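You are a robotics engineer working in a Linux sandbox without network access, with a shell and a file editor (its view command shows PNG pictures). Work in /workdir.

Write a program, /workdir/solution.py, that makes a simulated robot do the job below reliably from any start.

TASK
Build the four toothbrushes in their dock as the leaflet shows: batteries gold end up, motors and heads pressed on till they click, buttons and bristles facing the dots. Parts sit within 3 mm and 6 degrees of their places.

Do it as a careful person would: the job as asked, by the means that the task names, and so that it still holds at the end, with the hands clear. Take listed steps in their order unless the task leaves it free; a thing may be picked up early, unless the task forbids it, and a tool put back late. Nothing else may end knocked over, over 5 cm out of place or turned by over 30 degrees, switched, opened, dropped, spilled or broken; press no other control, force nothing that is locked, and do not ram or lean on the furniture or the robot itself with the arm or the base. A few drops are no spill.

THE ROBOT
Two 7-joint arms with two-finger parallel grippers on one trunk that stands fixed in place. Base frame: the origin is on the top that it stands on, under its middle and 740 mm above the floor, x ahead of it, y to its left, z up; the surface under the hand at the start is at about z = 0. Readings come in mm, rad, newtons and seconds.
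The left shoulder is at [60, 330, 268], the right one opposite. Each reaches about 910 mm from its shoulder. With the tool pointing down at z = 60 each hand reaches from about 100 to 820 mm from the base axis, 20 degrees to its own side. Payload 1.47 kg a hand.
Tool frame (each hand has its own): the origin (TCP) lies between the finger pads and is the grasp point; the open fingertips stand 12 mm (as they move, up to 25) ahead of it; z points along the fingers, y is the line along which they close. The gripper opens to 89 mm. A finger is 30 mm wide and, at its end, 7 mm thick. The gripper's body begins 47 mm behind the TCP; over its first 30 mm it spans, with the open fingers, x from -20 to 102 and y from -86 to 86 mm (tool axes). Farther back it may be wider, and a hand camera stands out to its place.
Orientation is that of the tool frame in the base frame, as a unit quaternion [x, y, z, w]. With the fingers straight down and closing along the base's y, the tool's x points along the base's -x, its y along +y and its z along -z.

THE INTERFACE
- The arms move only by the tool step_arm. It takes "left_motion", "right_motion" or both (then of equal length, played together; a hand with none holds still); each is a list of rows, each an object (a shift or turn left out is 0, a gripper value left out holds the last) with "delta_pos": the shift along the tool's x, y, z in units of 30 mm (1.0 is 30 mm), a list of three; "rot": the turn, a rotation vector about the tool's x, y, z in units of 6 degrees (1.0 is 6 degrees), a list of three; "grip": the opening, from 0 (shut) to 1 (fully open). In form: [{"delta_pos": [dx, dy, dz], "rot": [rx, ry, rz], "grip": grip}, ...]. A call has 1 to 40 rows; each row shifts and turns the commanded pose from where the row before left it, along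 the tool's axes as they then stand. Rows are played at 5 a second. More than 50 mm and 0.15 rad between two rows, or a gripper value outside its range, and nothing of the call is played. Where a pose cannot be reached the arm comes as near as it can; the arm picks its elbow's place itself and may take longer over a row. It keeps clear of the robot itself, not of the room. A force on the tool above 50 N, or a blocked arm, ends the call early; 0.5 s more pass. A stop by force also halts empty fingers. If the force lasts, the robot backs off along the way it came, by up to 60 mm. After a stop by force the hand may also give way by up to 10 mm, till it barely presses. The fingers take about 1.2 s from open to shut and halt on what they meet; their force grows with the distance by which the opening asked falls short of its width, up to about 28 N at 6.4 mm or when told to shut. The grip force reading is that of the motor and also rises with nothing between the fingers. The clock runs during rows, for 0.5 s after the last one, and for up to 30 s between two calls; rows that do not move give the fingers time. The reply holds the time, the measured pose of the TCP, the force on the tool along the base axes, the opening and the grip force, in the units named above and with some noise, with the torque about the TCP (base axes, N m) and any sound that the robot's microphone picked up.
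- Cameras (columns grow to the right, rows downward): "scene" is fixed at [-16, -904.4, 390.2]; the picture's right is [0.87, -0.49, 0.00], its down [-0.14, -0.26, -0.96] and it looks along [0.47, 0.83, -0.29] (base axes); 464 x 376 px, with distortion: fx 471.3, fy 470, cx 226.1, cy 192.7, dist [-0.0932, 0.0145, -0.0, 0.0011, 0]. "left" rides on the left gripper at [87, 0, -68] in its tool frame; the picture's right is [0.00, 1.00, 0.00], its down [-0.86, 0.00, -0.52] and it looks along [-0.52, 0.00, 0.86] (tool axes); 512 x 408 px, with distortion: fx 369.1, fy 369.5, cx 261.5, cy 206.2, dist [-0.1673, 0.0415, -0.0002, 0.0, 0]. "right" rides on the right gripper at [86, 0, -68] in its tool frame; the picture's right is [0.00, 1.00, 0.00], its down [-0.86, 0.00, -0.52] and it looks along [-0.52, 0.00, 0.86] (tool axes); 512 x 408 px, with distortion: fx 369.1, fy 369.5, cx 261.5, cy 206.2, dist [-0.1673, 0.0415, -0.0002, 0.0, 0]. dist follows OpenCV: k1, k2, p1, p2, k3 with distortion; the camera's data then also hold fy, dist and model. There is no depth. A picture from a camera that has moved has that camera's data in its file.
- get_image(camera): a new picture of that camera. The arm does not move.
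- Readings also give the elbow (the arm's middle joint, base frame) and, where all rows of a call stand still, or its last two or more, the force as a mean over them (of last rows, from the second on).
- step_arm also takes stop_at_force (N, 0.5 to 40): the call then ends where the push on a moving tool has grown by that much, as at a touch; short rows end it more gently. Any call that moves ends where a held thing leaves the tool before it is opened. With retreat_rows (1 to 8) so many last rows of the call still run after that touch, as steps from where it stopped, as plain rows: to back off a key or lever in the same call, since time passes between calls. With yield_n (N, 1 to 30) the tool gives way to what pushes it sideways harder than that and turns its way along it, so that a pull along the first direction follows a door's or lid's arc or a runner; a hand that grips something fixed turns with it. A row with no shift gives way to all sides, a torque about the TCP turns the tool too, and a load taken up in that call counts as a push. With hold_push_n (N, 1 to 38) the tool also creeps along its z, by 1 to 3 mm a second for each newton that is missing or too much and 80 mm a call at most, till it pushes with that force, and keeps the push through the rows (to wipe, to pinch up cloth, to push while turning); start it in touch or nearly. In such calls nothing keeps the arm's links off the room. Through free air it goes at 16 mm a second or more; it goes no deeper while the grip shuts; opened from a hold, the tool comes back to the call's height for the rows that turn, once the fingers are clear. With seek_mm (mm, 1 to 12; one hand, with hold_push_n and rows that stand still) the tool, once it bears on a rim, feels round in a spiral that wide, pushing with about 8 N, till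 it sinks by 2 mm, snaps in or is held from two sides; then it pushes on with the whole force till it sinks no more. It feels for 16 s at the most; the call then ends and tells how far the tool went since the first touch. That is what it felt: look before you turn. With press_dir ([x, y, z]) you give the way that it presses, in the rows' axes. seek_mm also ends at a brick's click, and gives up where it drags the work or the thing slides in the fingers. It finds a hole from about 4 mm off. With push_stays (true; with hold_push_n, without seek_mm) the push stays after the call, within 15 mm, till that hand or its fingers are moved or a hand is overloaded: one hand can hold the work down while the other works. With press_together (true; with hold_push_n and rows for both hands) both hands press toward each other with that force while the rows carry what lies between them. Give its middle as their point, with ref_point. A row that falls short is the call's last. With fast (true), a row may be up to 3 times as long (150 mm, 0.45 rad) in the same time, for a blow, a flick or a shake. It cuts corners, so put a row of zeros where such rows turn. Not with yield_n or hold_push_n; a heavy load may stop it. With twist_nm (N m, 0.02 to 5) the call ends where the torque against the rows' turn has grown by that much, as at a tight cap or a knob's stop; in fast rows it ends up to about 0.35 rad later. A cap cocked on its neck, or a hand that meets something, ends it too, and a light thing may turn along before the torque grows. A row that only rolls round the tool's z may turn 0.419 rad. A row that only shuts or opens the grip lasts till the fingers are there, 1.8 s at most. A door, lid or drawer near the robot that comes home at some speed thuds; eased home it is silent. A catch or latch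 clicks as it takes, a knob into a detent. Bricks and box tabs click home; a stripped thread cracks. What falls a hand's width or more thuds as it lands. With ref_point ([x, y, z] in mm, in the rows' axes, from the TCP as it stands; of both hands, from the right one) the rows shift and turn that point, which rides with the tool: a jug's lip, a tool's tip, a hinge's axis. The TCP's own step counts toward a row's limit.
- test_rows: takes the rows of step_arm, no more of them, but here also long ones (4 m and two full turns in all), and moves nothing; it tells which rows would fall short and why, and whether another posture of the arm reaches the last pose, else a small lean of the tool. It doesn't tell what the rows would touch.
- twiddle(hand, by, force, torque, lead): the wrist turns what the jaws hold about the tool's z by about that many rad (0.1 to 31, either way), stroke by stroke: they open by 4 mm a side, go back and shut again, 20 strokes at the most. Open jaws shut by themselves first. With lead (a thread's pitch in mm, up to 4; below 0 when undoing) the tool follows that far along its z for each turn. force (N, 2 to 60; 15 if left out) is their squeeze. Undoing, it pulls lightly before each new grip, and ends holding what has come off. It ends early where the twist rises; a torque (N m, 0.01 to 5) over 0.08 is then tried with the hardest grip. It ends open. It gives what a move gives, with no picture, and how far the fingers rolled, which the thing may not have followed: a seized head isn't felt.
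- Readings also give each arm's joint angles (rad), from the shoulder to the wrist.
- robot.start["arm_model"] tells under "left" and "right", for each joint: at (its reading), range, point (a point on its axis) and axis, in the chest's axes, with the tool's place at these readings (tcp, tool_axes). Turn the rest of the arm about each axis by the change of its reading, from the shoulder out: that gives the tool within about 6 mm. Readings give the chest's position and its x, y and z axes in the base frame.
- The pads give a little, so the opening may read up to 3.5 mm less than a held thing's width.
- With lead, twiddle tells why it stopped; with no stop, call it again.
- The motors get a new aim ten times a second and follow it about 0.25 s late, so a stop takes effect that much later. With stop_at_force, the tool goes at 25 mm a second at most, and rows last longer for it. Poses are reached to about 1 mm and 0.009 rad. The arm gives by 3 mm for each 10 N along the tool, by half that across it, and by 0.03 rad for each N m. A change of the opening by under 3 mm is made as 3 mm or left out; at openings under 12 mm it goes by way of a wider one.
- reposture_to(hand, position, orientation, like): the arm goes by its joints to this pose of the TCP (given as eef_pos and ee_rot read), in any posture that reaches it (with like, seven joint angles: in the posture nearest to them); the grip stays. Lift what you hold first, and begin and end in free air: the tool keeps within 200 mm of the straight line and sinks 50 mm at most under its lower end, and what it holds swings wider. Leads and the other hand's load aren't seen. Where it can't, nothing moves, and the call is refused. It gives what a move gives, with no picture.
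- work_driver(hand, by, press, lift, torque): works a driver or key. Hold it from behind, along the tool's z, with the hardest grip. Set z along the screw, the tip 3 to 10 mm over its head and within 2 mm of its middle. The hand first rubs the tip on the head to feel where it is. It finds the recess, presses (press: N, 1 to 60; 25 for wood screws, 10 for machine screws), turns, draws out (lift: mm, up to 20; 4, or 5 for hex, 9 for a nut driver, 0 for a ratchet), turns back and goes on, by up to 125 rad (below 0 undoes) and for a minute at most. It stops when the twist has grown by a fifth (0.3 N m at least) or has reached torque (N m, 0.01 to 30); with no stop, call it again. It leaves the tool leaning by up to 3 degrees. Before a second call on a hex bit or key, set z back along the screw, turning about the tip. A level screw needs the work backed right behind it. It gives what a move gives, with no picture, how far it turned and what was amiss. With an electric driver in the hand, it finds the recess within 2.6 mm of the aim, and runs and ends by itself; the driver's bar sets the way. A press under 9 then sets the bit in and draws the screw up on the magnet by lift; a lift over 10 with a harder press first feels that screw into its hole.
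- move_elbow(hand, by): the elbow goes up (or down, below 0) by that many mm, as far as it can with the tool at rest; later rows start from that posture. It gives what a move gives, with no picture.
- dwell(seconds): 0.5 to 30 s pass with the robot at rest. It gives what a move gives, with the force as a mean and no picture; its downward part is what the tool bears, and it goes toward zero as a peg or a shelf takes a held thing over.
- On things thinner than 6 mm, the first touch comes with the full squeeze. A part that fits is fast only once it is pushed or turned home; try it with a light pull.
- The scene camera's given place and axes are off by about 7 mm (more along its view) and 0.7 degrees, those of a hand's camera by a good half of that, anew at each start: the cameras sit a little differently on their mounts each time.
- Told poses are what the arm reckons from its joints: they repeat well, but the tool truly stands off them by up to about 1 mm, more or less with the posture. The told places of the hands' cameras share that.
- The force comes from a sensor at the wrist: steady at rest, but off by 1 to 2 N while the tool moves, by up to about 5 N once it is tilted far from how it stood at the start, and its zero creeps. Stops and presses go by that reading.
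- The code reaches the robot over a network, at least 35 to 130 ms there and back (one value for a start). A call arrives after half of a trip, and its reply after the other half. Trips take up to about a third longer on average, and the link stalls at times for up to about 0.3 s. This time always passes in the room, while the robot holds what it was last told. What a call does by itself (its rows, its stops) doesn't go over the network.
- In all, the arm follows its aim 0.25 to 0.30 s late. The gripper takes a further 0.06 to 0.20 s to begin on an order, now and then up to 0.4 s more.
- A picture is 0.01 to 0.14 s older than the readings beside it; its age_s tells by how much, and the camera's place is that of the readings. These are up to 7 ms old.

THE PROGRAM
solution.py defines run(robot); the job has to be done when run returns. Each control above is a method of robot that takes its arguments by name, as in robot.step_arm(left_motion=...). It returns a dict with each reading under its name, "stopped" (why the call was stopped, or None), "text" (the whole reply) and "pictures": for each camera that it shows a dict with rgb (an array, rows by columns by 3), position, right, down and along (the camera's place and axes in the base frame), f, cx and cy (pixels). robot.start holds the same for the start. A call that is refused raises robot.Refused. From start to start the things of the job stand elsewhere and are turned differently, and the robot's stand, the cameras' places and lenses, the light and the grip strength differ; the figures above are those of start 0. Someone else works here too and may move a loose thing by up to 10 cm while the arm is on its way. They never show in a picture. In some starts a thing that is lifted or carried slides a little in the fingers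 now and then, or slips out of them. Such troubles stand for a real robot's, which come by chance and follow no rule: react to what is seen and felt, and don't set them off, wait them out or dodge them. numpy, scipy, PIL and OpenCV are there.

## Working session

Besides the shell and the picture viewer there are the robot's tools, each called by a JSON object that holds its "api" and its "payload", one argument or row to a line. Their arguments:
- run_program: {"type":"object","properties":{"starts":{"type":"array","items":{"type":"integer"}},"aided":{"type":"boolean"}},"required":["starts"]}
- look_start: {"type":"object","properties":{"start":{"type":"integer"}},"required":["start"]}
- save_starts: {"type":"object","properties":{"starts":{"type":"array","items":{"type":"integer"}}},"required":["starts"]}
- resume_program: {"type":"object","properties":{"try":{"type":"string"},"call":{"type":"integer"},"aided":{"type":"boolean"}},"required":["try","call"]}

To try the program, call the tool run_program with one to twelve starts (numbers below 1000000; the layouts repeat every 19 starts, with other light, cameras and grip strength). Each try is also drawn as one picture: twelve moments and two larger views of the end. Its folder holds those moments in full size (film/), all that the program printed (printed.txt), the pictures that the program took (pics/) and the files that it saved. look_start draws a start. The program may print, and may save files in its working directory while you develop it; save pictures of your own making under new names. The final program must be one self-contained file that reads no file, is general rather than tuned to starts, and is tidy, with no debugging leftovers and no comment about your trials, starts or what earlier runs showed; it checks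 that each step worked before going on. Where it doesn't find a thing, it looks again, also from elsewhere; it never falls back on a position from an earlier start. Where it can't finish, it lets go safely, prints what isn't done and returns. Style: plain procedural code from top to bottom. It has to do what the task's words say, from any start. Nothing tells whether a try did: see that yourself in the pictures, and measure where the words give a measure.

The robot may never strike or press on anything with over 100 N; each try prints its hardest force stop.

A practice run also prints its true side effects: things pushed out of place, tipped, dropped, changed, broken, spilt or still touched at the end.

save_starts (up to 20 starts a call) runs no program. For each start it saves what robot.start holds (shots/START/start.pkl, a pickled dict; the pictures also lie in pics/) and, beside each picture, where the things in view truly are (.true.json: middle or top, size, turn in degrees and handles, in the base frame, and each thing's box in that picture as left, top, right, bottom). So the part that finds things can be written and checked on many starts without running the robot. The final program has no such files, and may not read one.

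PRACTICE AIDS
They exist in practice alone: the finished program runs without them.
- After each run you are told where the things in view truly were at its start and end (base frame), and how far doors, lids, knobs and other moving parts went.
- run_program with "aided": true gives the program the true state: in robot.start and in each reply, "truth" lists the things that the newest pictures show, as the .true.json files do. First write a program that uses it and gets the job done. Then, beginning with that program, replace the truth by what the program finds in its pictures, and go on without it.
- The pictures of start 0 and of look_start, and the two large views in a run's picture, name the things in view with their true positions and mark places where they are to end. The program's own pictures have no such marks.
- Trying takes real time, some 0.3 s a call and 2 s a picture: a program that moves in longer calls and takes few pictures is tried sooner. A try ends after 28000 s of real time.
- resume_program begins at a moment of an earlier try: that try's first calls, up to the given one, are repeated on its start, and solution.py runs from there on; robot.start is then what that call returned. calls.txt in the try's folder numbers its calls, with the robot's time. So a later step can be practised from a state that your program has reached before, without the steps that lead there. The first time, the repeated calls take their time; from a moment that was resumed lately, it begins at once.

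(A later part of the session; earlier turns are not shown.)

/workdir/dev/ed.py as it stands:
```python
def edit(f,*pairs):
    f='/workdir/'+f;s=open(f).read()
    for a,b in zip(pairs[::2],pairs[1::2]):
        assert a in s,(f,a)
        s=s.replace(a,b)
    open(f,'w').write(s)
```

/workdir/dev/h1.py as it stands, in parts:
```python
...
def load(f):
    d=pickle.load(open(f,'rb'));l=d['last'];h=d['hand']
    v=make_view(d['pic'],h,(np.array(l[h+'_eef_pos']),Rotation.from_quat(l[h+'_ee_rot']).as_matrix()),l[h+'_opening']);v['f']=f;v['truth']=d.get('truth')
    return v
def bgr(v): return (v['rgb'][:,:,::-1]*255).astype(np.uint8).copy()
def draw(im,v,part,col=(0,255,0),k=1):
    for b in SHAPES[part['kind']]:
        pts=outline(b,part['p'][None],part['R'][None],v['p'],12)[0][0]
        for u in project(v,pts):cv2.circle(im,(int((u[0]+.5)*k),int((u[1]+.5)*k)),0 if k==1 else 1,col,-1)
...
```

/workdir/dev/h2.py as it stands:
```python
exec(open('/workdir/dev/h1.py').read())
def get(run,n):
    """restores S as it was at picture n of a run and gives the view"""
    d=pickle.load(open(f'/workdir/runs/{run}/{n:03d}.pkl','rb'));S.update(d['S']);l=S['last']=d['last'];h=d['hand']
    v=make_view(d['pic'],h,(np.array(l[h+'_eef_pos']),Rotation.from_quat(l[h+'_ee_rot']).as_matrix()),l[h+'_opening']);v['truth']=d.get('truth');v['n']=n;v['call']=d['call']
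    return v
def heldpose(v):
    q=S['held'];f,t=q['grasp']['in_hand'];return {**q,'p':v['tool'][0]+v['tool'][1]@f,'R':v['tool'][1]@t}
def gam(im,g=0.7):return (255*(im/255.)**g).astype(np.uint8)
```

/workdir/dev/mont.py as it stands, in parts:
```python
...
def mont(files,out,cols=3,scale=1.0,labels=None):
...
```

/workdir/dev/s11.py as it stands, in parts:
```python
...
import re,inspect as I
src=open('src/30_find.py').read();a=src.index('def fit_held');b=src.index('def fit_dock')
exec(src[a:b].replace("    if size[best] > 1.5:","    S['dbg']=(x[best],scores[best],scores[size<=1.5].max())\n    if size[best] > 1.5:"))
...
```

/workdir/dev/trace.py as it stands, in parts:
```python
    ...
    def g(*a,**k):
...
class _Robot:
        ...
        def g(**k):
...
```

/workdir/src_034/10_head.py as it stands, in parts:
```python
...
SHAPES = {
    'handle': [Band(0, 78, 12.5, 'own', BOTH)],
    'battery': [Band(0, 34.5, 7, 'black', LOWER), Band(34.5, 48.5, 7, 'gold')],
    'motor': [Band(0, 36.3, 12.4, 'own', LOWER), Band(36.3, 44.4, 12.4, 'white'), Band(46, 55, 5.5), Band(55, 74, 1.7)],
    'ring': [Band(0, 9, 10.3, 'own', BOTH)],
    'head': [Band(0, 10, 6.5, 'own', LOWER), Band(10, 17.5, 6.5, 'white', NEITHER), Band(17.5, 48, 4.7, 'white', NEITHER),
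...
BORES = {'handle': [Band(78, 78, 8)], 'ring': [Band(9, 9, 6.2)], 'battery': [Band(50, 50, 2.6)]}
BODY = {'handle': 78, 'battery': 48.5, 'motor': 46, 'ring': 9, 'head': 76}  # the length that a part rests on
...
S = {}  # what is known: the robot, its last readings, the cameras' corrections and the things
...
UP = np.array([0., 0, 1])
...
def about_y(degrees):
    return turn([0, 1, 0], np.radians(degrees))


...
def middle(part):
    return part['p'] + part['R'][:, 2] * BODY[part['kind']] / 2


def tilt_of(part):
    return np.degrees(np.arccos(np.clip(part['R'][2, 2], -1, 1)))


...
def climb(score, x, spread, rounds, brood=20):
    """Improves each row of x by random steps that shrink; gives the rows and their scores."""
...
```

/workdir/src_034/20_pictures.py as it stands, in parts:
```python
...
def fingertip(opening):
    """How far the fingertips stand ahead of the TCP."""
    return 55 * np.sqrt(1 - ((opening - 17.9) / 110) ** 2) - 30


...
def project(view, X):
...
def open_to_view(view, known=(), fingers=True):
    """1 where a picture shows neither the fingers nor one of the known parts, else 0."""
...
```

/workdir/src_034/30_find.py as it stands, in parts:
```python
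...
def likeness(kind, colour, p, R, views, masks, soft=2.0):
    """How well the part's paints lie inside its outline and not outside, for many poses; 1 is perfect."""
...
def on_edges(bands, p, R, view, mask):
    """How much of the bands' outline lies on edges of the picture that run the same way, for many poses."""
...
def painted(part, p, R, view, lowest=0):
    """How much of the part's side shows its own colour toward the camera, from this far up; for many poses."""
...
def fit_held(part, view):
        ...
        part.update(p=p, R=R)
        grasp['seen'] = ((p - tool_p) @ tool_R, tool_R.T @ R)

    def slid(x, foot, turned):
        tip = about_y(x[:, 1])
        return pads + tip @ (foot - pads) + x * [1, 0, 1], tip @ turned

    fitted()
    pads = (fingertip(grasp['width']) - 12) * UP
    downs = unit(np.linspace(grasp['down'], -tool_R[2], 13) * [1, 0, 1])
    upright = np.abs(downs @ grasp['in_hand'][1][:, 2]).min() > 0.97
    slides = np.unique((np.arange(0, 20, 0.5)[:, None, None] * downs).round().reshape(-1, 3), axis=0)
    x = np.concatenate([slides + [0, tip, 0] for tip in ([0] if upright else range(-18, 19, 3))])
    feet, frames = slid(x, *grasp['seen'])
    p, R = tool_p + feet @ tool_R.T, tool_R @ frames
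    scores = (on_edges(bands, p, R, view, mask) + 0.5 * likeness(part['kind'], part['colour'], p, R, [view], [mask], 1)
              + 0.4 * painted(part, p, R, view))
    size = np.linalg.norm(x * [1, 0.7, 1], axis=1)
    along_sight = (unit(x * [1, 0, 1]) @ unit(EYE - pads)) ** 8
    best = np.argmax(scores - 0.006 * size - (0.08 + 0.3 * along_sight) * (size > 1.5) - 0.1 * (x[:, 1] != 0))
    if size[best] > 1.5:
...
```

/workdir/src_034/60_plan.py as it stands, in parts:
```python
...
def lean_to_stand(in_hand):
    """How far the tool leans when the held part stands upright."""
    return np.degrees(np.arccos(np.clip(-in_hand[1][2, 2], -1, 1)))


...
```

View /workdir/v/a.png

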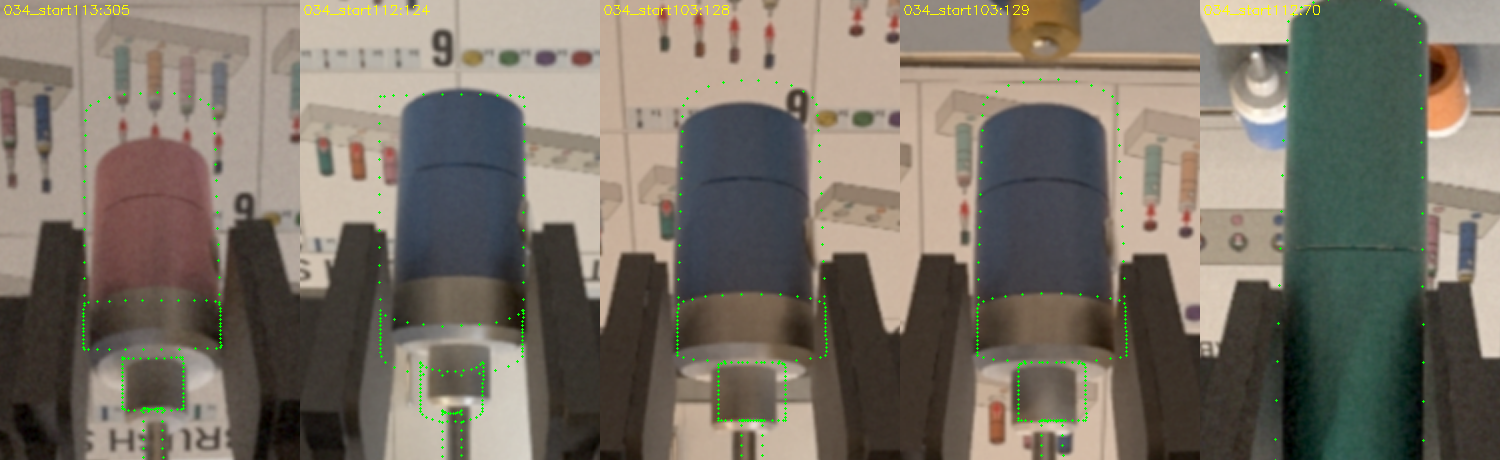

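```bash
cd /workdir; export OMP_NUM_THREADS=1 OPENBLAS_NUM_THREADS=1; cat > dev/s14.py <<'E'
# true motion of held parts between pick and first look
exec(open('/workdir/dev/h2.py').read())
import re
HALF={'handle':39,'battery':25,'motor':37,'ring':4.5,'head':38}
COM={'handle':39,'battery':25,'motor':23,'ring':4.5,'head':38}
for r in sorted(glob.glob('runs/02[01]_*')+glob.glob('runs/02[4-9]_*')+glob.glob('runs/03*')):
    last=None
    for l in open(r+'/log.txt'):
        if ' pick ' in l and '->' in l:last=l
        m=re.match(r'\[\d+\|(\d+)\] +fit_held',l)
        if not m or last is None:continue
        last=None
        d=pickle.load(open(f'{r}/{int(m[1]):03d}.pkl','rb'));q=d['S']['held'];g=q['grasp'];f,t=g['in_hand'];h=d['hand'];L=d['last']
        tp,tR=np.array(L[h+'_eef_pos']),Rotation.from_quat(L[h+'_ee_rot']).as_matrix()
        T=[x for x in d['truth'] or [] if 'centre' in x and q['kind'] in x['name'] and (q['colour'] in x['name'] or q['kind']=='battery')]
        if not T or q['kind']=='ring':continue
        c=tp+tR@(f+t@[2*(q['kind']=='head'),0,HALF[q['kind']]]);x=min(T,key=lambda x:np.linalg.norm(x['centre']-c))
        if np.linalg.norm(x['centre']-c)>35:continue
        tilt0=tilt_of({'R':tR@t})
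        # contact centre
        al=np.arange(0,BODY[q['kind']]);X=f+al[:,None]*t[:,2];tip=fingertip(g['width']);cov=(abs(X[:,0])<15)&(X[:,2]<tip)&(X[:,2]>tip-40)
        if not cov.any():continue
        a=al[cov].mean();lying=abs((g['R']@t)[2,2])<0.5
        ct=(np.array(x['centre'])-tp)@tR;out=[]
        for s in (1,-1):
            tt=about_y(s*(x['tilt']-tilt0))@t;cc=ct+tt[:,2]*(a-HALF[q['kind']]);out.append((cc-(f+a*t[:,2]))[::2].round(1))
        if lying:print(r[5:8],r.split('start')[1],m[1],q['kind'],'lean %.0f contact %d at %.0f lever %.0f'%(lean_to_stand((0,t)),cov.sum(),a,a-COM[q['kind']]),'dtilt %.0f'%(x['tilt']-tilt0),'contact moved +/-',*out,'down0',(-g['R'][2])[::2].round(2))
E
python3 dev/s14.py
```

```text
020 65 49 handle lean 98 contact 30 at 28 lever -10 dtilt -0 contact moved +/- [-0.4  0.4] [-0.5  0.3] down0 [0.13 0.99]
020 65 54 handle lean 60 contact 27 at 64 lever 25 dtilt -0 contact moved +/- [-0.4 -0.2] [-0.5 -0.1] down0 [-0.5   0.87]
020 65 68 battery lean 46 contact 12 at 26 lever 2 dtilt -1 contact moved +/- [0.2 0.4] [0.2 0.5] down0 [-0.71  0.71]
020 65 94 motor lean 59 contact 17 at 37 lever 14 dtilt 1 contact moved +/- [ 0.9 -0.3] [ 0.9 -0.3] down0 [-0.5   0.87]
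020 65 107 motor lean 104 contact 18 at 36 lever 14 dtilt 1 contact moved +/- [ 1.2 -0.3] [ 1.2 -0.3] down0 [-0.26  0.97]
020 65 112 motor lean 59 contact 16 at 38 lever 14 dtilt 1 contact moved +/- [ 0.5 -0.8] [ 0.5 -0.8] down0 [-0.5   0.87]
020 65 125 motor lean 88 contact 17 at 37 lever 14 dtilt 2 contact moved +/- [ 0.2 -0.4] [ 0.2 -0.4] down0 [-0.  1.]
020 65 130 motor lean 59 contact 16 at 38 lever 14 dtilt 11 contact moved +/- [-1.3  3. ] [-1.2  2.8] down0 [-0.5   0.87]
021 58 71 handle lean 53 contact 21 at 67 lever 28 dtilt 1 contact moved +/- [-0.5 -0.3] [-0. -1.] down0 [-0.61  0.79]
021 58 119 motor lean 59 contact 17 at 37 lever 14 dtilt 2 contact moved +/- [ 0.8 -0.8] [ 0.8 -0.8] down0 [-0.5   0.87]
021 58 131 motor lean 126 contact 19 at 9 lever -14 dtilt 1 contact moved +/- [-0.1 -0.7] [ 0.5 -1.5] down0 [-0.61  0.79]
021 58 136 motor lean 44 contact 17 at 37 lever 14 dtilt 1 contact moved +/- [ 1.2 -0.4] [ 1.2 -0.4] down0 [-0.71  0.71]
021 61 85 motor lean 59 contact 15 at 38 lever 15 dtilt 1 contact moved +/- [-2. -1.] [-2.  -1.1] down0 [-0.5   0.87]
021 61 98 motor lean 39 contact 18 at 26 lever 2 dtilt 0 contact moved +/- [1.8 0.1] [1.6 0.2] down0 [-0.71  0.71]
021 62 42 handle lean 45 contact 22 at 52 lever 12 dtilt 179 contact moved +/- [18.  17.4] [18.3 17.1] down0 [-0.71  0.71]
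021 62 175 motor lean 44 contact 16 at 38 lever 14 dtilt 1 contact moved +/- [ 0.3 -0.2] [ 0.3 -0.2] down0 [-0.71  0.71]
021 62 188 motor lean 89 contact 46 at 22 lever -0 dtilt 0 contact moved +/- [-2.  -0.7] [-2.  -0.7] down0 [0.13 0.99]
021 62 193 motor lean 59 contact 17 at 37 lever 14 dtilt 1 contact moved +/- [-0.3 -1.3] [-0.3 -1.3] down0 [-0.5   0.87]
021 63 73 battery lean 105 contact 18 at 20 lever -4 dtilt 0 contact moved +/- [ 2.4 -0.6] [ 2.4 -0.6] down0 [0.26 0.97]
021 63 78 battery lean 105 contact 23 at 23 lever -2 dtilt -0 contact moved +/- [ 2.6 -0.3] [ 2.6 -0.3] down0 [0.26 0.97]
021 63 83 battery lean 106 contact 23 at 25 lever 0 dtilt -1 contact moved +/- [ 2.6 -1.1] [ 2.6 -1.1] down0 [0.26 0.97]
021 63 88 battery lean 106 contact 23 at 25 lever 0 dtilt -0 contact moved +/- [ 2.3 -0.5] [ 2.3 -0.5] down0 [0.26 0.97]
021 63 100 battery lean 106 contact 24 at 26 lever 0 dtilt -1 contact moved +/- [ 2.4 -0.6] [ 2.4 -0.6] down0 [0.26 0.97]
021 63 105 battery lean 105 contact 20 at 24 lever -2 dtilt 0 contact moved +/- [3.3 0.5] [3.3 0.6] down0 [0.26 0.97]
021 63 110 battery lean 106 contact 22 at 22 lever -2 dtilt -1 contact moved +/- [ 2.2 -0.8] [ 2.2 -0.9] down0 [0.26 0.97]
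021 63 115 battery lean 105 contact 21 at 20 lever -5 dtilt 2 contact moved +/- [1.6 0.4] [1.7 0.7] down0 [0.26 0.97]
021 63 120 battery lean 106 contact 25 at 24 lever -1 dtilt -1 contact moved +/- [ 2.9 -0.8] [ 2.9 -0.9] down0 [0.26 0.97]
021 63 125 battery lean 106 contact 25 at 26 lever 1 dtilt -1 contact moved +/- [ 1.7 -0.4] [ 1.7 -0.3] down0 [0.26 0.97]
021 63 130 battery lean 105 contact 21 at 22 lever -3 dtilt -1 contact moved +/- [ 2.2 -0.6] [ 2.2 -0.7] down0 [0.26 0.97]
021 63 135 battery lean 105 contact 19 at 21 lever -4 dtilt -0 contact moved +/- [ 2.4 -0.9] [ 2.4 -0.9] down0 [0.26 0.97]
021 63 140 battery lean 105 contact 19 at 23 lever -2 dtilt -1 contact moved +/- [ 2.  -1.5] [ 2.  -1.6] down0 [0.26 0.97]
021 63 145 battery lean 105 contact 20 at 22 lever -4 dtilt 0 contact moved +/- [ 3.4 -1.5] [ 3.4 -1.5] down0 [0.26 0.97]
021 63 150 battery lean 113 contact 16 at 24 lever -0 dtilt -1 contact moved +/- [-1.5 -1.6] [-1.5 -1.6] down0 [-0.38  0.92]
021 63 155 battery lean 105 contact 21 at 22 lever -3 dtilt -0 contact moved +/- [ 3.3 -1.8] [ 3.3 -1.8] down0 [0.26 0.97]
021 63 160 battery lean 105 contact 25 at 28 lever 3 dtilt 0 contact moved +/- [ 3.4 -1. ] [ 3.4 -1. ] down0 [0.26 0.97]
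021 63 165 battery lean 105 contact 22 at 26 lever 2 dtilt -0 contact moved +/- [ 2.  -0.9] [ 2.  -0.9] down0 [0.26 0.97]
021 63 170 battery lean 105 contact 19 at 25 lever 0 dtilt -1 contact moved +/- [ 2.3 -1.4] [ 2.3 -1.4] down0 [0.26 0.97]
021 63 175 battery lean 104 contact 20 at 26 lever 0 dtilt 1 contact moved +/- [ 2.4 -1.1] [ 2.4 -1.2] down0 [0.26 0.97]
021 63 180 battery lean 106 contact 19 at 23 lever -2 dtilt -1 contact moved +/- [ 2.8 -2. ] [ 2.8 -2. ] down0 [0.26 0.97]
021 63 191 motor lean 59 contact 16 at 38 lever 14 dtilt 1 contact moved +/- [ 0.3 -0.3] [ 0.3 -0.3] down0 [-0.5   0.87]
021 63 205 motor lean 96 contact 18 at 36 lever 14 dtilt 1 contact moved +/- [-0.9 -0.5] [-0.9 -0.5] down0 [-0.13  0.99]
021 63 210 motor lean 59 contact 16 at 38 lever 14 dtilt 1 contact moved +/- [ 0.2 -0.5] [ 0.2 -0.5] down0 [-0.5   0.87]
021 63 261 motor lean 60 contact 17 at 37 lever 14 dtilt -0 contact moved +/- [-0.5 -0.9] [-0.5 -0.9] down0 [-0.5   0.87]
021 67 96 motor lean 73 contact 12 at 40 lever 16 dtilt 2 contact moved +/- [ 0.8 -0.6] [ 0.8 -0.8] down0 [-0.26  0.97]
021 67 101 motor lean 59 contact 18 at 36 lever 14 dtilt 2 contact moved +/- [ 0.4 -0.2] [ 0.4 -0.2] down0 [-0.5   0.87]
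021 67 114 motor lean 59 contact 16 at 38 lever 14 dtilt 1 contact moved +/- [ 0.9 -0.7] [ 0.9 -0.8] down0 [-0.5   0.87]
021 67 127 motor lean 59 contact 15 at 38 lever 15 dtilt 1 contact moved +/- [-0.8 -0.6] [-0.8 -0.6] down0 [-0.5   0.87]
021 71 106 motor lean 59 contact 16 at 38 lever 14 dtilt 1 contact moved +/- [ 0.3 -0.8] [ 0.3 -0.9] down0 [-0.5   0.87]
021 71 119 motor lean 103 contact 18 at 36 lever 14 dtilt 2 contact moved +/- [-0.7 -1. ] [-0.7 -1. ] down0 [0.26 0.97]
021 71 124 motor lean 59 contact 18 at 36 lever 14 dtilt 1 contact moved +/- [-0.8 -1.4] [-0.8 -1.4] down0 [-0.5   0.87]
021 71 150 motor lean 96 contact 18 at 36 lever 14 dtilt 2 contact moved +/- [-0.4 -1.3] [-0.4 -1.3] down0 [0.13 0.99]
021 71 174 motor lean 44 contact 17 at 37 lever 14 dtilt 1 contact moved +/- [1.5 0.6] [1.5 0.6] down0 [-0.71  0.71]
021 73 90 motor lean 89 contact 46 at 22 lever -0 dtilt 1 contact moved +/- [-0.2 -1. ] [-0.2 -1. ] down0 [0.13 0.99]
021 73 95 motor lean 59 contact 16 at 38 lever 14 dtilt 1 contact moved +/- [-0.7 -0.9] [-0.7 -0.9] down0 [-0.5   0.87]
021 73 106 motor lean 52 contact 8 at 42 lever 18 dtilt 2 contact moved +/- [-0.7 -1. ] [-0.5 -1.2] down0 [-0.61  0.79]
021 73 119 motor lean 59 contact 16 at 38 lever 14 dtilt 1 contact moved +/- [ 0.3 -0.7] [ 0.3 -0.7] down0 [-0.5   0.87]
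021 75 42 handle lean 45 contact 20 at 66 lever 28 dtilt -0 contact moved +/- [ 0.9 -1.2] [ 0.9 -1.1] down0 [-0.71  0.71]
021 75 73 battery lean 112 contact 16 at 24 lever -0 dtilt 0 contact moved +/- [-1.7 -2.2] [-1.7 -2.2] down0 [-0.38  0.92]
021 75 78 battery lean 113 contact 16 at 24 lever -0 dtilt -0 contact moved +/- [-1.  -1.1] [-1.  -1.1] down0 [-0.38  0.92]
021 75 87 battery lean 91 contact 49 at 24 lever -1 dtilt -1 contact moved +/- [-1.6  0.3] [-1.6  0.3] down0 [0.5  0.87]
021 75 107 battery lean 90 contact 49 at 24 lever -1 dtilt 0 contact moved +/- [-2.4 -0.4] [-2.4 -0.4] down0 [0.5  0.87]
021 75 112 battery lean 90 contact 49 at 24 lever -1 dtilt -0 contact moved +/- [2.3 0.2] [2.3 0.2] down0 [-0.61  0.79]
021 75 129 battery lean 90 contact 49 at 24 lever -1 dtilt -0 contact moved +/- [-0.8 -0.5] [-0.8 -0.5] down0 [0.5  0.87]
021 75 134 battery lean 90 contact 49 at 24 lever -1 dtilt 0 contact moved +/- [-1.8 -0.5] [-1.8 -0.5] down0 [0.5  0.87]
021 75 151 motor lean 50 contact 9 at 41 lever 18 dtilt 0 contact moved +/- [ 1.  -0.3] [ 1.1 -0.4] down0 [-0.61  0.79]
021 75 165 motor lean 44 contact 17 at 37 lever 14 dtilt 1 contact moved +/- [1.6 1.3] [1.6 1.3] down0 [-0.71  0.71]
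024 81 44 handle lean 97 contact 30 at 34 lever -4 dtilt 0 contact moved +/- [0.4 0.6] [0.4 0.6] down0 [0.13 0.99]
024 81 51 handle lean 45 contact 19 at 66 lever 27 dtilt 1 contact moved +/- [ 1.1 -1.9] [ 1.6 -2.4] down0 [-0.71  0.71]
024 81 112 motor lean 43 contact 17 at 37 lever 14 dtilt 2 contact moved +/- [ 1.1 -0.9] [ 1.1 -0.9] down0 [-0.71  0.71]
024 81 125 motor lean 90 contact 46 at 22 lever -0 dtilt 0 contact moved +/- [-0.6 -1.1] [-0.6 -1.1] down0 [0.13 0.99]
024 81 130 motor lean 59 contact 17 at 37 lever 14 dtilt 1 contact moved +/- [-0.4 -1.1] [-0.4 -1.1] down0 [-0.5   0.87]
024 81 143 motor lean 89 contact 17 at 37 lever 14 dtilt 1 contact moved +/- [-0.2 -1.2] [-0.2 -1.2] down0 [-0.  1.]
024 81 148 motor lean 59 contact 16 at 38 lever 14 dtilt 1 contact moved +/- [ 0.4 -0.5] [ 0.4 -0.5] down0 [-0.5   0.87]
024 82 73 battery lean 113 contact 14 at 22 lever -2 dtilt -1 contact moved +/- [-1.1 -0.7] [-1.1 -0.7] down0 [-0.38  0.92]
024 82 78 battery lean 46 contact 11 at 42 lever 17 dtilt 1 contact moved +/- [2.3 1.9] [2.7 1.5] down0 [-0.71  0.71]
024 82 92 motor lean 59 contact 16 at 38 lever 14 dtilt 1 contact moved +/- [ 1.9 -0.2] [ 1.9 -0.2] down0 [-0.5   0.87]
024 82 105 motor lean 97 contact 17 at 37 lever 14 dtilt 0 contact moved +/- [-0.1 -0.7] [-0.1 -0.7] down0 [-0.13  0.99]
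024 82 110 motor lean 60 contact 16 at 38 lever 14 dtilt 1 contact moved +/- [ 1.7 -0.6] [ 1.8 -0.6] down0 [-0.5   0.87]
024 86 89 motor lean 59 contact 16 at 38 lever 14 dtilt 1 contact moved +/- [-0.2 -0.3] [-0.2 -0.3] down0 [-0.5   0.87]
024 86 102 motor lean 59 contact 16 at 38 lever 14 dtilt 1 contact moved +/- [ 0.7 -0.1] [ 0.7 -0.1] down0 [-0.5   0.87]
024 86 154 motor lean 112 contact 29 at 21 lever -2 dtilt 1 contact moved +/- [ 1.4 -0.3] [ 1.6 -0.9] down0 [-0.38  0.92]
024 86 159 motor lean 37 contact 16 at 38 lever 14 dtilt 1 contact moved +/- [-0.3 -0.5] [-0.3 -0.5] down0 [-0.79  0.61]
024 94 44 handle lean 53 contact 22 at 66 lever 28 dtilt -0 contact moved +/- [-1.3 -2.2] [-1.6 -1.9] down0 [-0.61  0.79]
024 94 75 battery lean 120 contact 15 at 26 lever 1 dtilt -0 contact moved +/- [-2.  -0.4] [-2.  -0.4] down0 [-0.5   0.87]
024 94 80 battery lean 38 contact 11 at 41 lever 16 dtilt 1 contact moved +/- [1.4 1.9] [1.8 1.6] down0 [-0.79  0.61]
024 94 105 motor lean 57 contact 6 at 42 lever 20 dtilt 1 contact moved +/- [-0.7  0.3] [-0.6  0.5] down0 [0.5  0.87]
024 94 121 motor lean 44 contact 17 at 37 lever 14 dtilt 1 contact moved +/- [0.7 0.7] [0.7 0.7] down0 [-0.71  0.71]
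024 94 135 motor lean 111 contact 18 at 36 lever 14 dtilt 2 contact moved +/- [-0.5 -0.5] [-0.5 -0.5] down0 [0.38 0.92]Traceback (most recent call last):
  File "/workdir/dev/s14.py", line 8, in <module>
    for l in open(r+'/log.txt'):
             ~~~~^^^^^^^^^^^^^^
FileNotFoundError: [Errno 2] No such file or directory: 'runs/026_start0/log.txt'
```

```bash
cd /workdir; export OMP_NUM_THREADS=1 OPENBLAS_NUM_THREADS=1; sed -i "s/glob.glob('runs\/02\[4-9\]_\*')/glob.glob('runs\/024_*')/" dev/s14.py dev/s11.py; sed -i "s/glob.glob('runs\/03\*')/glob.glob('runs\/03[4-9]*')+glob.glob('runs\/0[4-9]*')/" dev/s14.py dev/s11.py; sed -i "s/        if lying:print/        if 3<abs(x['tilt']-tilt0)<90 or np.linalg.norm(out[0])>4:print/" dev/s14.py; python3 dev/s14.py; grep -B3 "fit_held blue motor" runs/034_start103/log.txt | head -12 | cut -c1-200
```

```text
020 65 130 motor lean 59 contact 16 at 38 lever 14 dtilt 11 contact moved +/- [-1.3  3. ] [-1.2  2.8] down0 [-0.5   0.87]
021 62 42 handle lean 45 contact 22 at 52 lever 12 dtilt 179 contact moved +/- [18.  17.4] [18.3 17.1] down0 [-0.71  0.71]
034 100 193 head lean 0 contact 40 at 54 lever 16 dtilt -0 contact moved +/- [4.3 0.1] [4.2 0.1] down0 [-0.  1.]
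034 103 128 motor lean 58 contact 16 at 38 lever 14 dtilt 25 contact moved +/- [-2.4  9.2] [-2.2  8.9] down0 [-0.5   0.87]
034 112 29 handle lean 0 contact 31 at 62 lever 23 dtilt 1 contact moved +/- [-0.1 13.4] [ 0.6 13.4] down0 [-0.  1.]
034 112 124 motor lean 59 contact 17 at 37 lever 14 dtilt 26 contact moved +/- [-4.8  4.9] [-4.8  4.9] down0 [-0.5   0.87]
034 112 154 motor lean 52 contact 16 at 38 lever 14 dtilt 4 contact moved +/- [-1.5 -0.9] [-1.5 -0.9] down0 [-0.61  0.79]
034 113 305 motor lean 44 contact 17 at 37 lever 14 dtilt 28 contact moved +/- [-4.5  5.5] [-4.5  5.5] down0 [-0.71  0.71]
[921|127]   close_on right 25 -> True 24.4
[922|127]  pick blue motor -> True right in_hand [30.9  0.  40.3] axis [-48.7   0.  -30.2] cost 8.2 R(yaw -78.7 pitch 30.0) op 24.4
[922|127]  > insert blue motor
[931|128]   fit_held blue motor view -> None d [ 0.  -0.9  0. ] foot [24.9  0.  56.5] T[ 3.4 -0.8  2.5] tilt 25 yaw -168.0 OFF vs 18
[931|128]   fit_dock (view) -> False 
[931|128]   fit_target blue motor view -> ([330.2  58.9   0. ],True) 
[931|128]   fit_target blue motor view -> ([330.2  58.9   0. ],True) 
[938|129]   fit_held blue motor view -> None d [-0.  -0.7 -0. ] foot [24.9  0.  56.5] T[ 4.6 -0.9  1.2] tilt 7 yaw -169.0 OFF vs 0
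[938|129]   fit_target blue motor view -> ([330.2  58.9   0. ],True) 
[944|129]     stop [313.1, 60.1, 170.8] [0.7, -0.2, 1.3]  []
[946|130]   fit_held blue motor view -> None d [-0.  -0.8 -0. ] foot [24.9  0.  56.5] T[ 4.5 -1.2  1.4] tilt 7 yaw -169.0 OFF vs 0
--
```

```bash
cd /workdir; export OMP_NUM_THREADS=1 OPENBLAS_NUM_THREADS=1; python3 - <<'E'
exec(open('dev/ed.py').read())
edit('src/30_find.py','''    pads = (fingertip(grasp['width']) - 12) * UP
''','''    spine = grasp['seen'][0] + np.arange(BODY[part['kind']])[:, None] * grasp['seen'][1][:, 2]
    pads = spine[np.linalg.norm(spine - (fingertip(grasp['width']) - 10) * UP, axis=1).argmin()]
''','range(-18, 19, 3)','range(-42, 43, 3)')
E
(time python3 dev/s11.py 034 > /tmp/a.txt) 2>&1 | grep real & (python3 dev/s11.py 020 021 024 > /tmp/b.txt); wait; cat /tmp/a.txt /tmp/b.txt
```

```text
real	0m36.430s
034 100 93 motor lean 43 [0 0 3] 1.35>1.16 err [0.8 2.1] 1 -> [ 0.8 -0.9] 1
034 103 128 motor lean 58 [ -3 -24  12] 1.17>0.78 err [-2.3  9. ] 25 -> [ 1.6 -3.9] 1
034 103 129 motor lean 40 [0 0 0] 1.10>1.10 err [-4.3  2.1] 7 -> [-4.3  2.1] 7
034 103 130 motor lean 40 [0 0 0] 1.06>1.06 err [-4.4  1.8] 7 -> [-4.4  1.8] 7
034 103 131 motor lean 40 [0 0 0] 0.94>0.94 err [-3.3  2. ] 4 -> [-3.3  2. ] 4
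034 103 132 motor lean 40 [0 0 0] 1.04>1.04 err [-3.8  1.6] 3 -> [-3.8  1.6] 3
034 103 133 motor lean 40 [0 0 0] 1.08>1.08 err [-3.5  1.5] 2 -> [-3.5  1.5] 2
034 103 134 motor lean 40 [0 0 0] 1.04>1.04 err [-4.   1.6] 2 -> [-4.   1.6] 2
034 103 153 motor lean 59 [2 0 1] 1.54>1.32 err [ 3.4 -0.3] 1 -> [ 1.4 -1.3] 1
034 103 184 motor lean 59 [2 0 2] 1.70>1.31 err [2.2 0.5] 1 -> [ 0.2 -1.5] 1
034 103 253 ring lean 0 [0 0 1] 1.02>1.02 err [ 0.6 -0. ] 180 -> [ 0.6 -0. ] 180
034 103 254 ring lean 0 [0 0 1] 0.81>0.81 err [1.  0.5] 180 -> [1.  0.5] 180
034 105 34 handle lean 43 [ 0 -3  0] 1.50>1.28 err [-0.7  0.5] 0 -> [ 0.1 -0.2] -3
034 105 162 ring lean 30 [0 0 0] 1.46>1.46 err [-1.3  0.3] 180 -> [-1.3  0.3] 180
034 105 163 ring lean 30 [0 0 0] 1.38>1.38 err [-1.5  1.4] 180 -> [-1.5  1.4] 180
034 105 175 ring lean 0 [0 0 0] 1.40>1.40 err [-1.   0.3] 180 -> [-1.   0.3] 180
034 105 176 ring lean 0 [0 0 0] 1.41>1.41 err [-0.8  0.2] 180 -> [-0.8  0.2] 180
034 107 52 handle lean 0 [0 0 3] 1.34>1.18 err [-1.   2.9] 0 -> [-1.  -0.1] 0
034 107 104 motor lean 45 [1 0 2] 1.32>1.16 err [0.6 0.2] 1 -> [-0.4 -1.8] 1
034 107 118 motor lean 58 [3 0 2] 1.75>1.29 err [0. 0.] 0 -> [0. 0.] 0
034 107 129 motor lean 58 [2 0 2] 1.58>1.24 err [0. 0.] 0 -> [0. 0.] 0
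034 107 143 ring lean 15 [0 0 1] 1.32>1.32 err [ 0.1 -0.5] 5 -> [ 0.1 -0.5] 5
034 107 144 ring lean 15 [0 0 1] 1.25>1.25 err [ 0.1 -0.2] 5 -> [ 0.1 -0.2] 5
034 107 145 ring lean 15 [0 0 1] 1.15>1.15 err [-0.1 -0.3] 5 -> [-0.1 -0.3] 5
034 110 64 battery lean 60 [1 0 3] 1.21>0.98 err [2.1 1. ] 0 -> [ 1.1 -2. ] 0
034 110 65 battery lean 60 [0 0 0] 1.24>1.24 err [ 1.5 -2.6] 1 -> [ 1.5 -2.6] 1
034 110 149 ring lean 46 [  1 -21   3] 1.33>0.81 err [-1.   3.9] 23 -> [-1.   0.2] 2
034 110 150 ring lean 28 [0 0 0] 1.23>1.23 err [ 0.4 -1.6] 5 -> [ 0.4 -1.6] 5
034 112 29 handle lean 0 [ 0  0 14] 1.58>1.09 err [ 0.2 13.4] 1 -> [ 0.2 -0.6] 1
034 112 70 handle lean 47 [0 0 0] 1.19>1.19 err [ 1.4 -2.9] 5 -> [ 1.4 -2.9] 5
034 112 71 handle lean 47 [0 0 0] 1.21>1.21 err [ 1.9 -2.4] 5 -> [ 1.9 -2.4] 5
034 112 72 handle lean 47 [0 0 0] 1.16>1.16 err [ 1.  -1.8] 5 -> [ 1.  -1.8] 5
034 112 73 handle lean 47 [0 0 0] 1.21>1.21 err [ 2.5 -2.5] 4 -> [ 2.5 -2.5] 4
034 112 74 handle lean 47 [0 0 0] 1.21>1.21 err [ 2.2 -2.6] 4 -> [ 2.2 -2.6] 4
034 112 75 handle lean 47 [0 0 0] 1.30>1.30 err [ 2.1 -3.1] 4 -> [ 2.1 -3.1] 4
034 112 76 handle lean 47 [0 0 0] 1.19>1.19 err [ 2.2 -2.6] 4 -> [ 2.2 -2.6] 4
034 112 77 handle lean 47 [0 0 0] 1.28>1.28 err [ 2.2 -3.2] 4 -> [ 2.2 -3.2] 4
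034 112 124 motor lean 59 [-1  0  1] 0.97>0.97 err [-4.8  4.9] 26 -> [-4.8  4.9] 26
034 112 126 motor lean 59 [0 0 0] 0.79>0.79 err [-1.3  8.9] 23 -> [-1.3  8.9] 23
034 112 127 motor lean 59 [0 0 0] 0.76>0.76 err [-2.4  8.8] 23 -> [-2.4  8.8] 23
034 112 154 motor lean 52 [0 0 1] 1.41>1.41 err [-1.5 -0.9] 4 -> [-1.5 -0.9] 4
034 112 155 motor lean 52 [0 0 0] 1.25>1.25 err [-1.8 -1.1] 4 -> [-1.8 -1.1] 4
034 113 230 battery lean 30 [1 0 2] 1.32>1.19 err [1.8 2.1] 0 -> [0.8 0.1] 0
034 113 305 motor lean 44 [1 0 7] 1.08>0.93 err [-4.5  5.5] 28 -> [-5.5 -1.5] 28
034 113 306 motor lean 44 [0 0 0] 1.07>1.07 err [-5.  -1.6] 28 -> [-5.  -1.6] 28
034 113 351 motor lean 44 [  0 -12   1] 1.19>0.91 err [0. 0.] 0 -> [0. 0.] 0
034 97 97 motor lean 59 [2 0 1] 1.59>1.37 err [ 1.5 -0.9] 0 -> [-0.5 -1.9] 0
375
020 65 42 handle lean 0 [0 0 2] 1.71>1.49 err [2.  1.2] 2 -> [ 2.  -0.8] 2
020 65 68 battery lean 46 [ 0 15  0] 1.59>1.29 err [0.2 0.4] -1 -> [0.5 0. ] -16
020 65 130 motor lean 59 [  0 -15   2] 1.65>1.19 err [-1.2  2.9] 11 -> [-0.7  0.3] -4
020 65 131 motor lean 59 [0 0 0] 1.46>1.46 err [ 1.9 -5.2] 10 -> [ 1.9 -5.2] 10
020 65 132 motor lean 59 [0 0 0] 1.48>1.48 err [ 2.4 -5.3] 11 -> [ 2.4 -5.3] 11
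021 58 72 handle lean 47 [0 0 0] 1.26>1.26 err [ 1.8 -1.9] 5 -> [ 1.8 -1.9] 5
021 58 73 handle lean 47 [0 0 0] 1.28>1.28 err [ 2.2 -2.5] 5 -> [ 2.2 -2.5] 5
021 58 74 handle lean 47 [0 0 0] 1.26>1.26 err [ 2.3 -2.8] 5 -> [ 2.3 -2.8] 5
021 58 75 handle lean 47 [0 0 0] 1.29>1.29 err [ 2.4 -2.6] 5 -> [ 2.4 -2.6] 5
021 58 76 handle lean 47 [0 0 0] 1.24>1.24 err [ 1.9 -2.1] 5 -> [ 1.9 -2.1] 5
021 58 77 handle lean 47 [0 0 0] 1.26>1.26 err [ 2.3 -2.6] 5 -> [ 2.3 -2.6] 5
021 58 78 handle lean 47 [0 0 0] 1.19>1.19 err [ 1.9 -2.4] 5 -> [ 1.9 -2.4] 5
021 58 79 handle lean 47 [0 0 0] 1.23>1.23 err [ 2.  -2.4] 5 -> [ 2.  -2.4] 5
021 58 91 battery lean 0 [0 0 2] 1.44>1.33 err [1.5 1.1] 0 -> [ 1.5 -0.9] 0
021 58 165 motor lean 44 [1 0 2] 1.45>1.27 err [0. 0.] 0 -> [0. 0.] 0
021 58 177 ring lean 35 [0 0 1] 1.43>1.43 err [ 1.2 -0.1] -6 -> [ 1.2 -0.1] -6
021 61 85 motor lean 59 [0 6 0] 1.43>1.20 err [-2. -1.] 1 -> [-2.1 -0.8] -5
021 62 28 handle lean 0 [0 0 4] 1.59>1.45 err [1. 3.] 0 -> [ 1. -1.] 0
021 62 42 handle lean 45 [0 0 1] 1.73>1.73 err [ 0.6 -0.5] 179 -> [ 0.6 -0.5] 179
021 62 43 handle lean 45 [0 0 0] 1.67>1.67 err [ 0.9 -0.6] 180 -> [ 0.9 -0.6] 180
021 62 44 handle lean 45 [1 0 1] 1.56>1.56 err [ 1.2 -1. ] 179 -> [ 1.2 -1. ] 179
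021 63 105 battery lean 105 [1 0 2] 1.44>1.14 err [3.3 0.5] 0 -> [ 2.3 -1.5] 0
021 63 120 battery lean 106 [0 0 1] 1.52>1.52 err [ 2.9 -0.8] -1 -> [ 2.9 -0.8] -1
021 63 145 battery lean 105 [0 0 0] 1.51>1.51 err [ 3.4 -1.5] 0 -> [ 3.4 -1.5] 0
021 63 155 battery lean 105 [0 0 0] 1.46>1.46 err [ 3.3 -1.8] 0 -> [ 3.3 -1.8] 0
021 63 160 battery lean 105 [0 0 0] 1.43>1.43 err [ 3.4 -1. ] 0 -> [ 3.4 -1. ] 0
021 63 180 battery lean 106 [0 0 0] 1.44>1.44 err [ 2.8 -2. ] -1 -> [ 2.8 -2. ] -1
021 63 286 ring lean 15 [0 0 0] 1.53>1.53 err [-0.5 -0.6] 5 -> [-0.5 -0.6] 5
021 63 287 ring lean 15 [0 0 0] 1.52>1.52 err [-0.3 -0.2] 5 -> [-0.3 -0.2] 5
021 63 293 ring lean 0 [0 0 1] 1.52>1.52 err [-0.5 -0.5] 180 -> [-0.5 -0.5] 180
021 63 294 ring lean 0 [0 0 0] 1.52>1.52 err [-0.5 -0.5] 180 -> [-0.5 -0.5] 180
021 67 35 handle lean 40 [0 0 0] 1.49>1.49 err [ 0.8 -0.2] 4 -> [ 0.8 -0.2] 4
021 67 36 handle lean 40 [0 0 0] 1.40>1.40 err [ 1.6 -0.4] 4 -> [ 1.6 -0.4] 4
021 67 37 handle lean 40 [0 0 0] 1.37>1.37 err [ 1.5 -0.3] 4 -> [ 1.5 -0.3] 4
021 67 38 handle lean 40 [0 0 0] 1.43>1.43 err [ 1.4 -0.5] 4 -> [ 1.4 -0.5] 4
021 67 39 handle lean 40 [0 0 0] 1.37>1.37 err [ 1.6 -0.8] 4 -> [ 1.6 -0.8] 4
021 67 40 handle lean 40 [0 0 0] 1.36>1.36 err [ 1.1 -0.3] 4 -> [ 1.1 -0.3] 4
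021 67 41 handle lean 40 [0 0 0] 1.39>1.39 err [ 1.1 -0.3] 4 -> [ 1.1 -0.3] 4
021 67 42 handle lean 40 [0 0 0] 1.31>1.31 err [ 1.  -0.3] 4 -> [ 1.  -0.3] 4
021 67 170 ring lean 0 [0 0 1] 1.61>1.61 err [-0.5 -0.4] 180 -> [-0.5 -0.4] 180
021 67 171 ring lean 0 [0 0 1] 1.57>1.57 err [-0.8 -0.7] 180 -> [-0.8 -0.7] 180
021 71 29 handle lean 0 [0 0 2] 1.49>1.23 err [1.7 0.4] 0 -> [ 1.7 -1.6] 0
021 71 45 handle lean 0 [0 0 2] 1.55>1.44 err [1.4 0.7] 0 -> [ 1.4 -1.3] 0
021 71 174 motor lean 44 [1 0 3] 1.47>1.14 err [1.5 0.6] 1 -> [ 0.5 -2.4] 1
021 71 186 ring lean 0 [0 0 2] 1.47>1.29 err [1.6 0.2] 1 -> [ 1.6 -1.8] 1
021 71 200 ring lean 4 [-1  0  1] 1.08>1.08 err [ 0.2 -1.2] 4 -> [ 0.2 -1.2] 4
021 71 201 ring lean 4 [0 0 0] 1.16>1.16 err [ 0.1 -1.6] 4 -> [ 0.1 -1.6] 4
021 73 121 motor lean 59 [2 0 1] 1.52>1.43 err [ 1.  -0.6] 3 -> [-1.  -1.6] 3
021 73 122 motor lean 59 [0 0 0] 1.53>1.53 err [-0.6 -2. ] 4 -> [-0.6 -2. ] 4
021 73 173 ring lean 0 [0 0 1] 1.33>1.33 err [-0.1 -0.2] 180 -> [-0.1 -0.2] 180
021 73 174 ring lean 0 [0 0 1] 1.23>1.23 err [ 0.7 -0.3] 180 -> [ 0.7 -0.3] 180
021 75 29 handle lean 0 [0 0 2] 1.64>1.46 err [0.8 0. ] 0 -> [ 0.8 -2. ] 0
021 75 112 battery lean 90 [-4  0  6] 1.42>0.84 err [2.3 0.2] 0 -> [ 6.3 -5.8] 0
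021 75 165 motor lean 44 [1 0 3] 1.18>0.98 err [1.6 1.3] 1 -> [ 0.6 -1.7] 1
024 81 28 handle lean 0 [0 0 2] 1.41>1.29 err [1.6 0.4] 0 -> [ 1.6 -1.6] 0
024 81 77 handle lean 0 [0 0 3] 1.48>1.26 err [2.1 1.8] 1 -> [ 2.1 -1.2] 1
024 82 78 battery lean 46 [1 0 1] 1.09>1.09 err [2.5 1.7] 1 -> [2.5 1.7] 1
024 82 171 ring lean 0 [0 0 1] 1.52>1.52 err [-0.5 -0.1] 180 -> [-0.5 -0.1] 180
024 82 172 ring lean 0 [0 0 1] 1.53>1.53 err [-0.9  0. ] 180 -> [-0.9  0. ] 180
024 86 48 handle lean 0 [0 0 2] 1.51>1.40 err [0.3 1.5] 0 -> [ 0.3 -0.5] 0
024 86 56 battery lean 0 [0 0 3] 1.43>1.13 err [1.3 2.4] 0 -> [ 1.3 -0.6] 0
024 86 115 motor lean 59 [2 0 2] 1.63>1.31 err [0. 0.] 0 -> [0. 0.] 0
024 86 184 ring lean 0 [0 0 1] 1.63>1.63 err [-0.  -0.3] 180 -> [-0.  -0.3] 180
024 86 185 ring lean 0 [0 0 0] 1.61>1.61 err [-0.  -0.3] 180 -> [-0.  -0.3] 180
024 94 121 motor lean 44 [0 0 3] 1.42>1.31 err [0.7 0.7] 1 -> [ 0.7 -2.3] 1
630
```

```bash
cd /workdir; export OMP_NUM_THREADS=1 OPENBLAS_NUM_THREADS=1; cat > dev/s15.py <<'E'
exec(open('/workdir/dev/h2.py').read())
ims=[];L=[]
for r,n,sl,tp_ in (('034_start113',305,(-4.5,5.5),-28),('034_start112',124,(-4.8,4.9),-26),('034_start103',128,(-2.3,9),-25),('020_start65',68,(0,0),0),('020_start65',68,(0,0),15)):
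    v=get(r,n);q=S['held'];g=q['grasp'];f,t=g['in_hand'];tp,tR=v['tool']
    bands,mask=SHAPES[q['kind']]+BORES.get(q['kind'],[]),open_to_view(v,fingers=False)
    piv=f+(37 if q['kind']=='motor' else 26)*t[:,2]
    def P(x):
        T=about_y(x[:,3]);return tp+(piv+T@(f-piv)+x[:,:3])@tR.T,tR@T@t
    def sc(x,parts=False):
        p,R=P(x);a=(on_edges(bands,p,R,v,mask),0.5*likeness(q['kind'],q['colour'],p,R,[v],[mask],1),0.4*painted(q,p,R,v));return a if parts else sum(a)
    x0=np.array([[sl[0],0,sl[1],tp_]],float);x,s=climb(sc,x0,np.array([[1.5,1,1.5,2]]),8,60)
    print(r,n,'at truth',np.ravel(sc(x0,1)),'best',x,np.ravel(sc(x,1)),s,'none',np.ravel(sc(0*x0,1)))
    im=cv2.resize(gam(bgr(v)),None,fx=2,fy=2,interpolation=cv2.INTER_CUBIC);p,R=P(x);h={**q,'p':p[0],'R':R[0]};draw(im,v,h,(0,255,0),2);u=(2*project(v,middle(h))).astype(int)
    ims.append(cv2.copyMakeBorder(im,300,300,300,300,0)[u[1]+300-200:u[1]+300+200,u[0]+300-130:u[0]+300+130]);L.append(r+str(n))
mont(ims,'v/a.png',5,1,L)
E
python3 dev/s15.py
```

```text
034_start113 305 at truth [0.64 0.06 0.3 ] best [[ -2.06   0.5    4.75 -30.24]] [0.98 0.07 0.33] [1.38] none [0.51 0.02 0.26]
034_start112 124 at truth [0.34 0.05 0.3 ] best [[ -4.22   1.28   7.92 -25.73]] [1.25 0.12 0.32] [1.7] none [0.54 0.05 0.26]
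034_start103 128 at truth [0.57 0.1  0.31] best [[ -4.14  -1.25  12.85 -24.94]] [1.15 0.13 0.33] [1.61] none [0.46 0.05 0.22]
020_start65 68 at truth [0.8  0.1  0.36] best [[ 2.14  0.79 -3.06 -3.43]] [0.96 0.13 0.35] [1.43] none [0.8  0.1  0.36]
020_start65 68 at truth [1.05 0.1  0.37] best [[ 0.13  0.43  0.18 14.58]] [1.13 0.12 0.37] [1.61] none [0.8  0.1  0.36]
```

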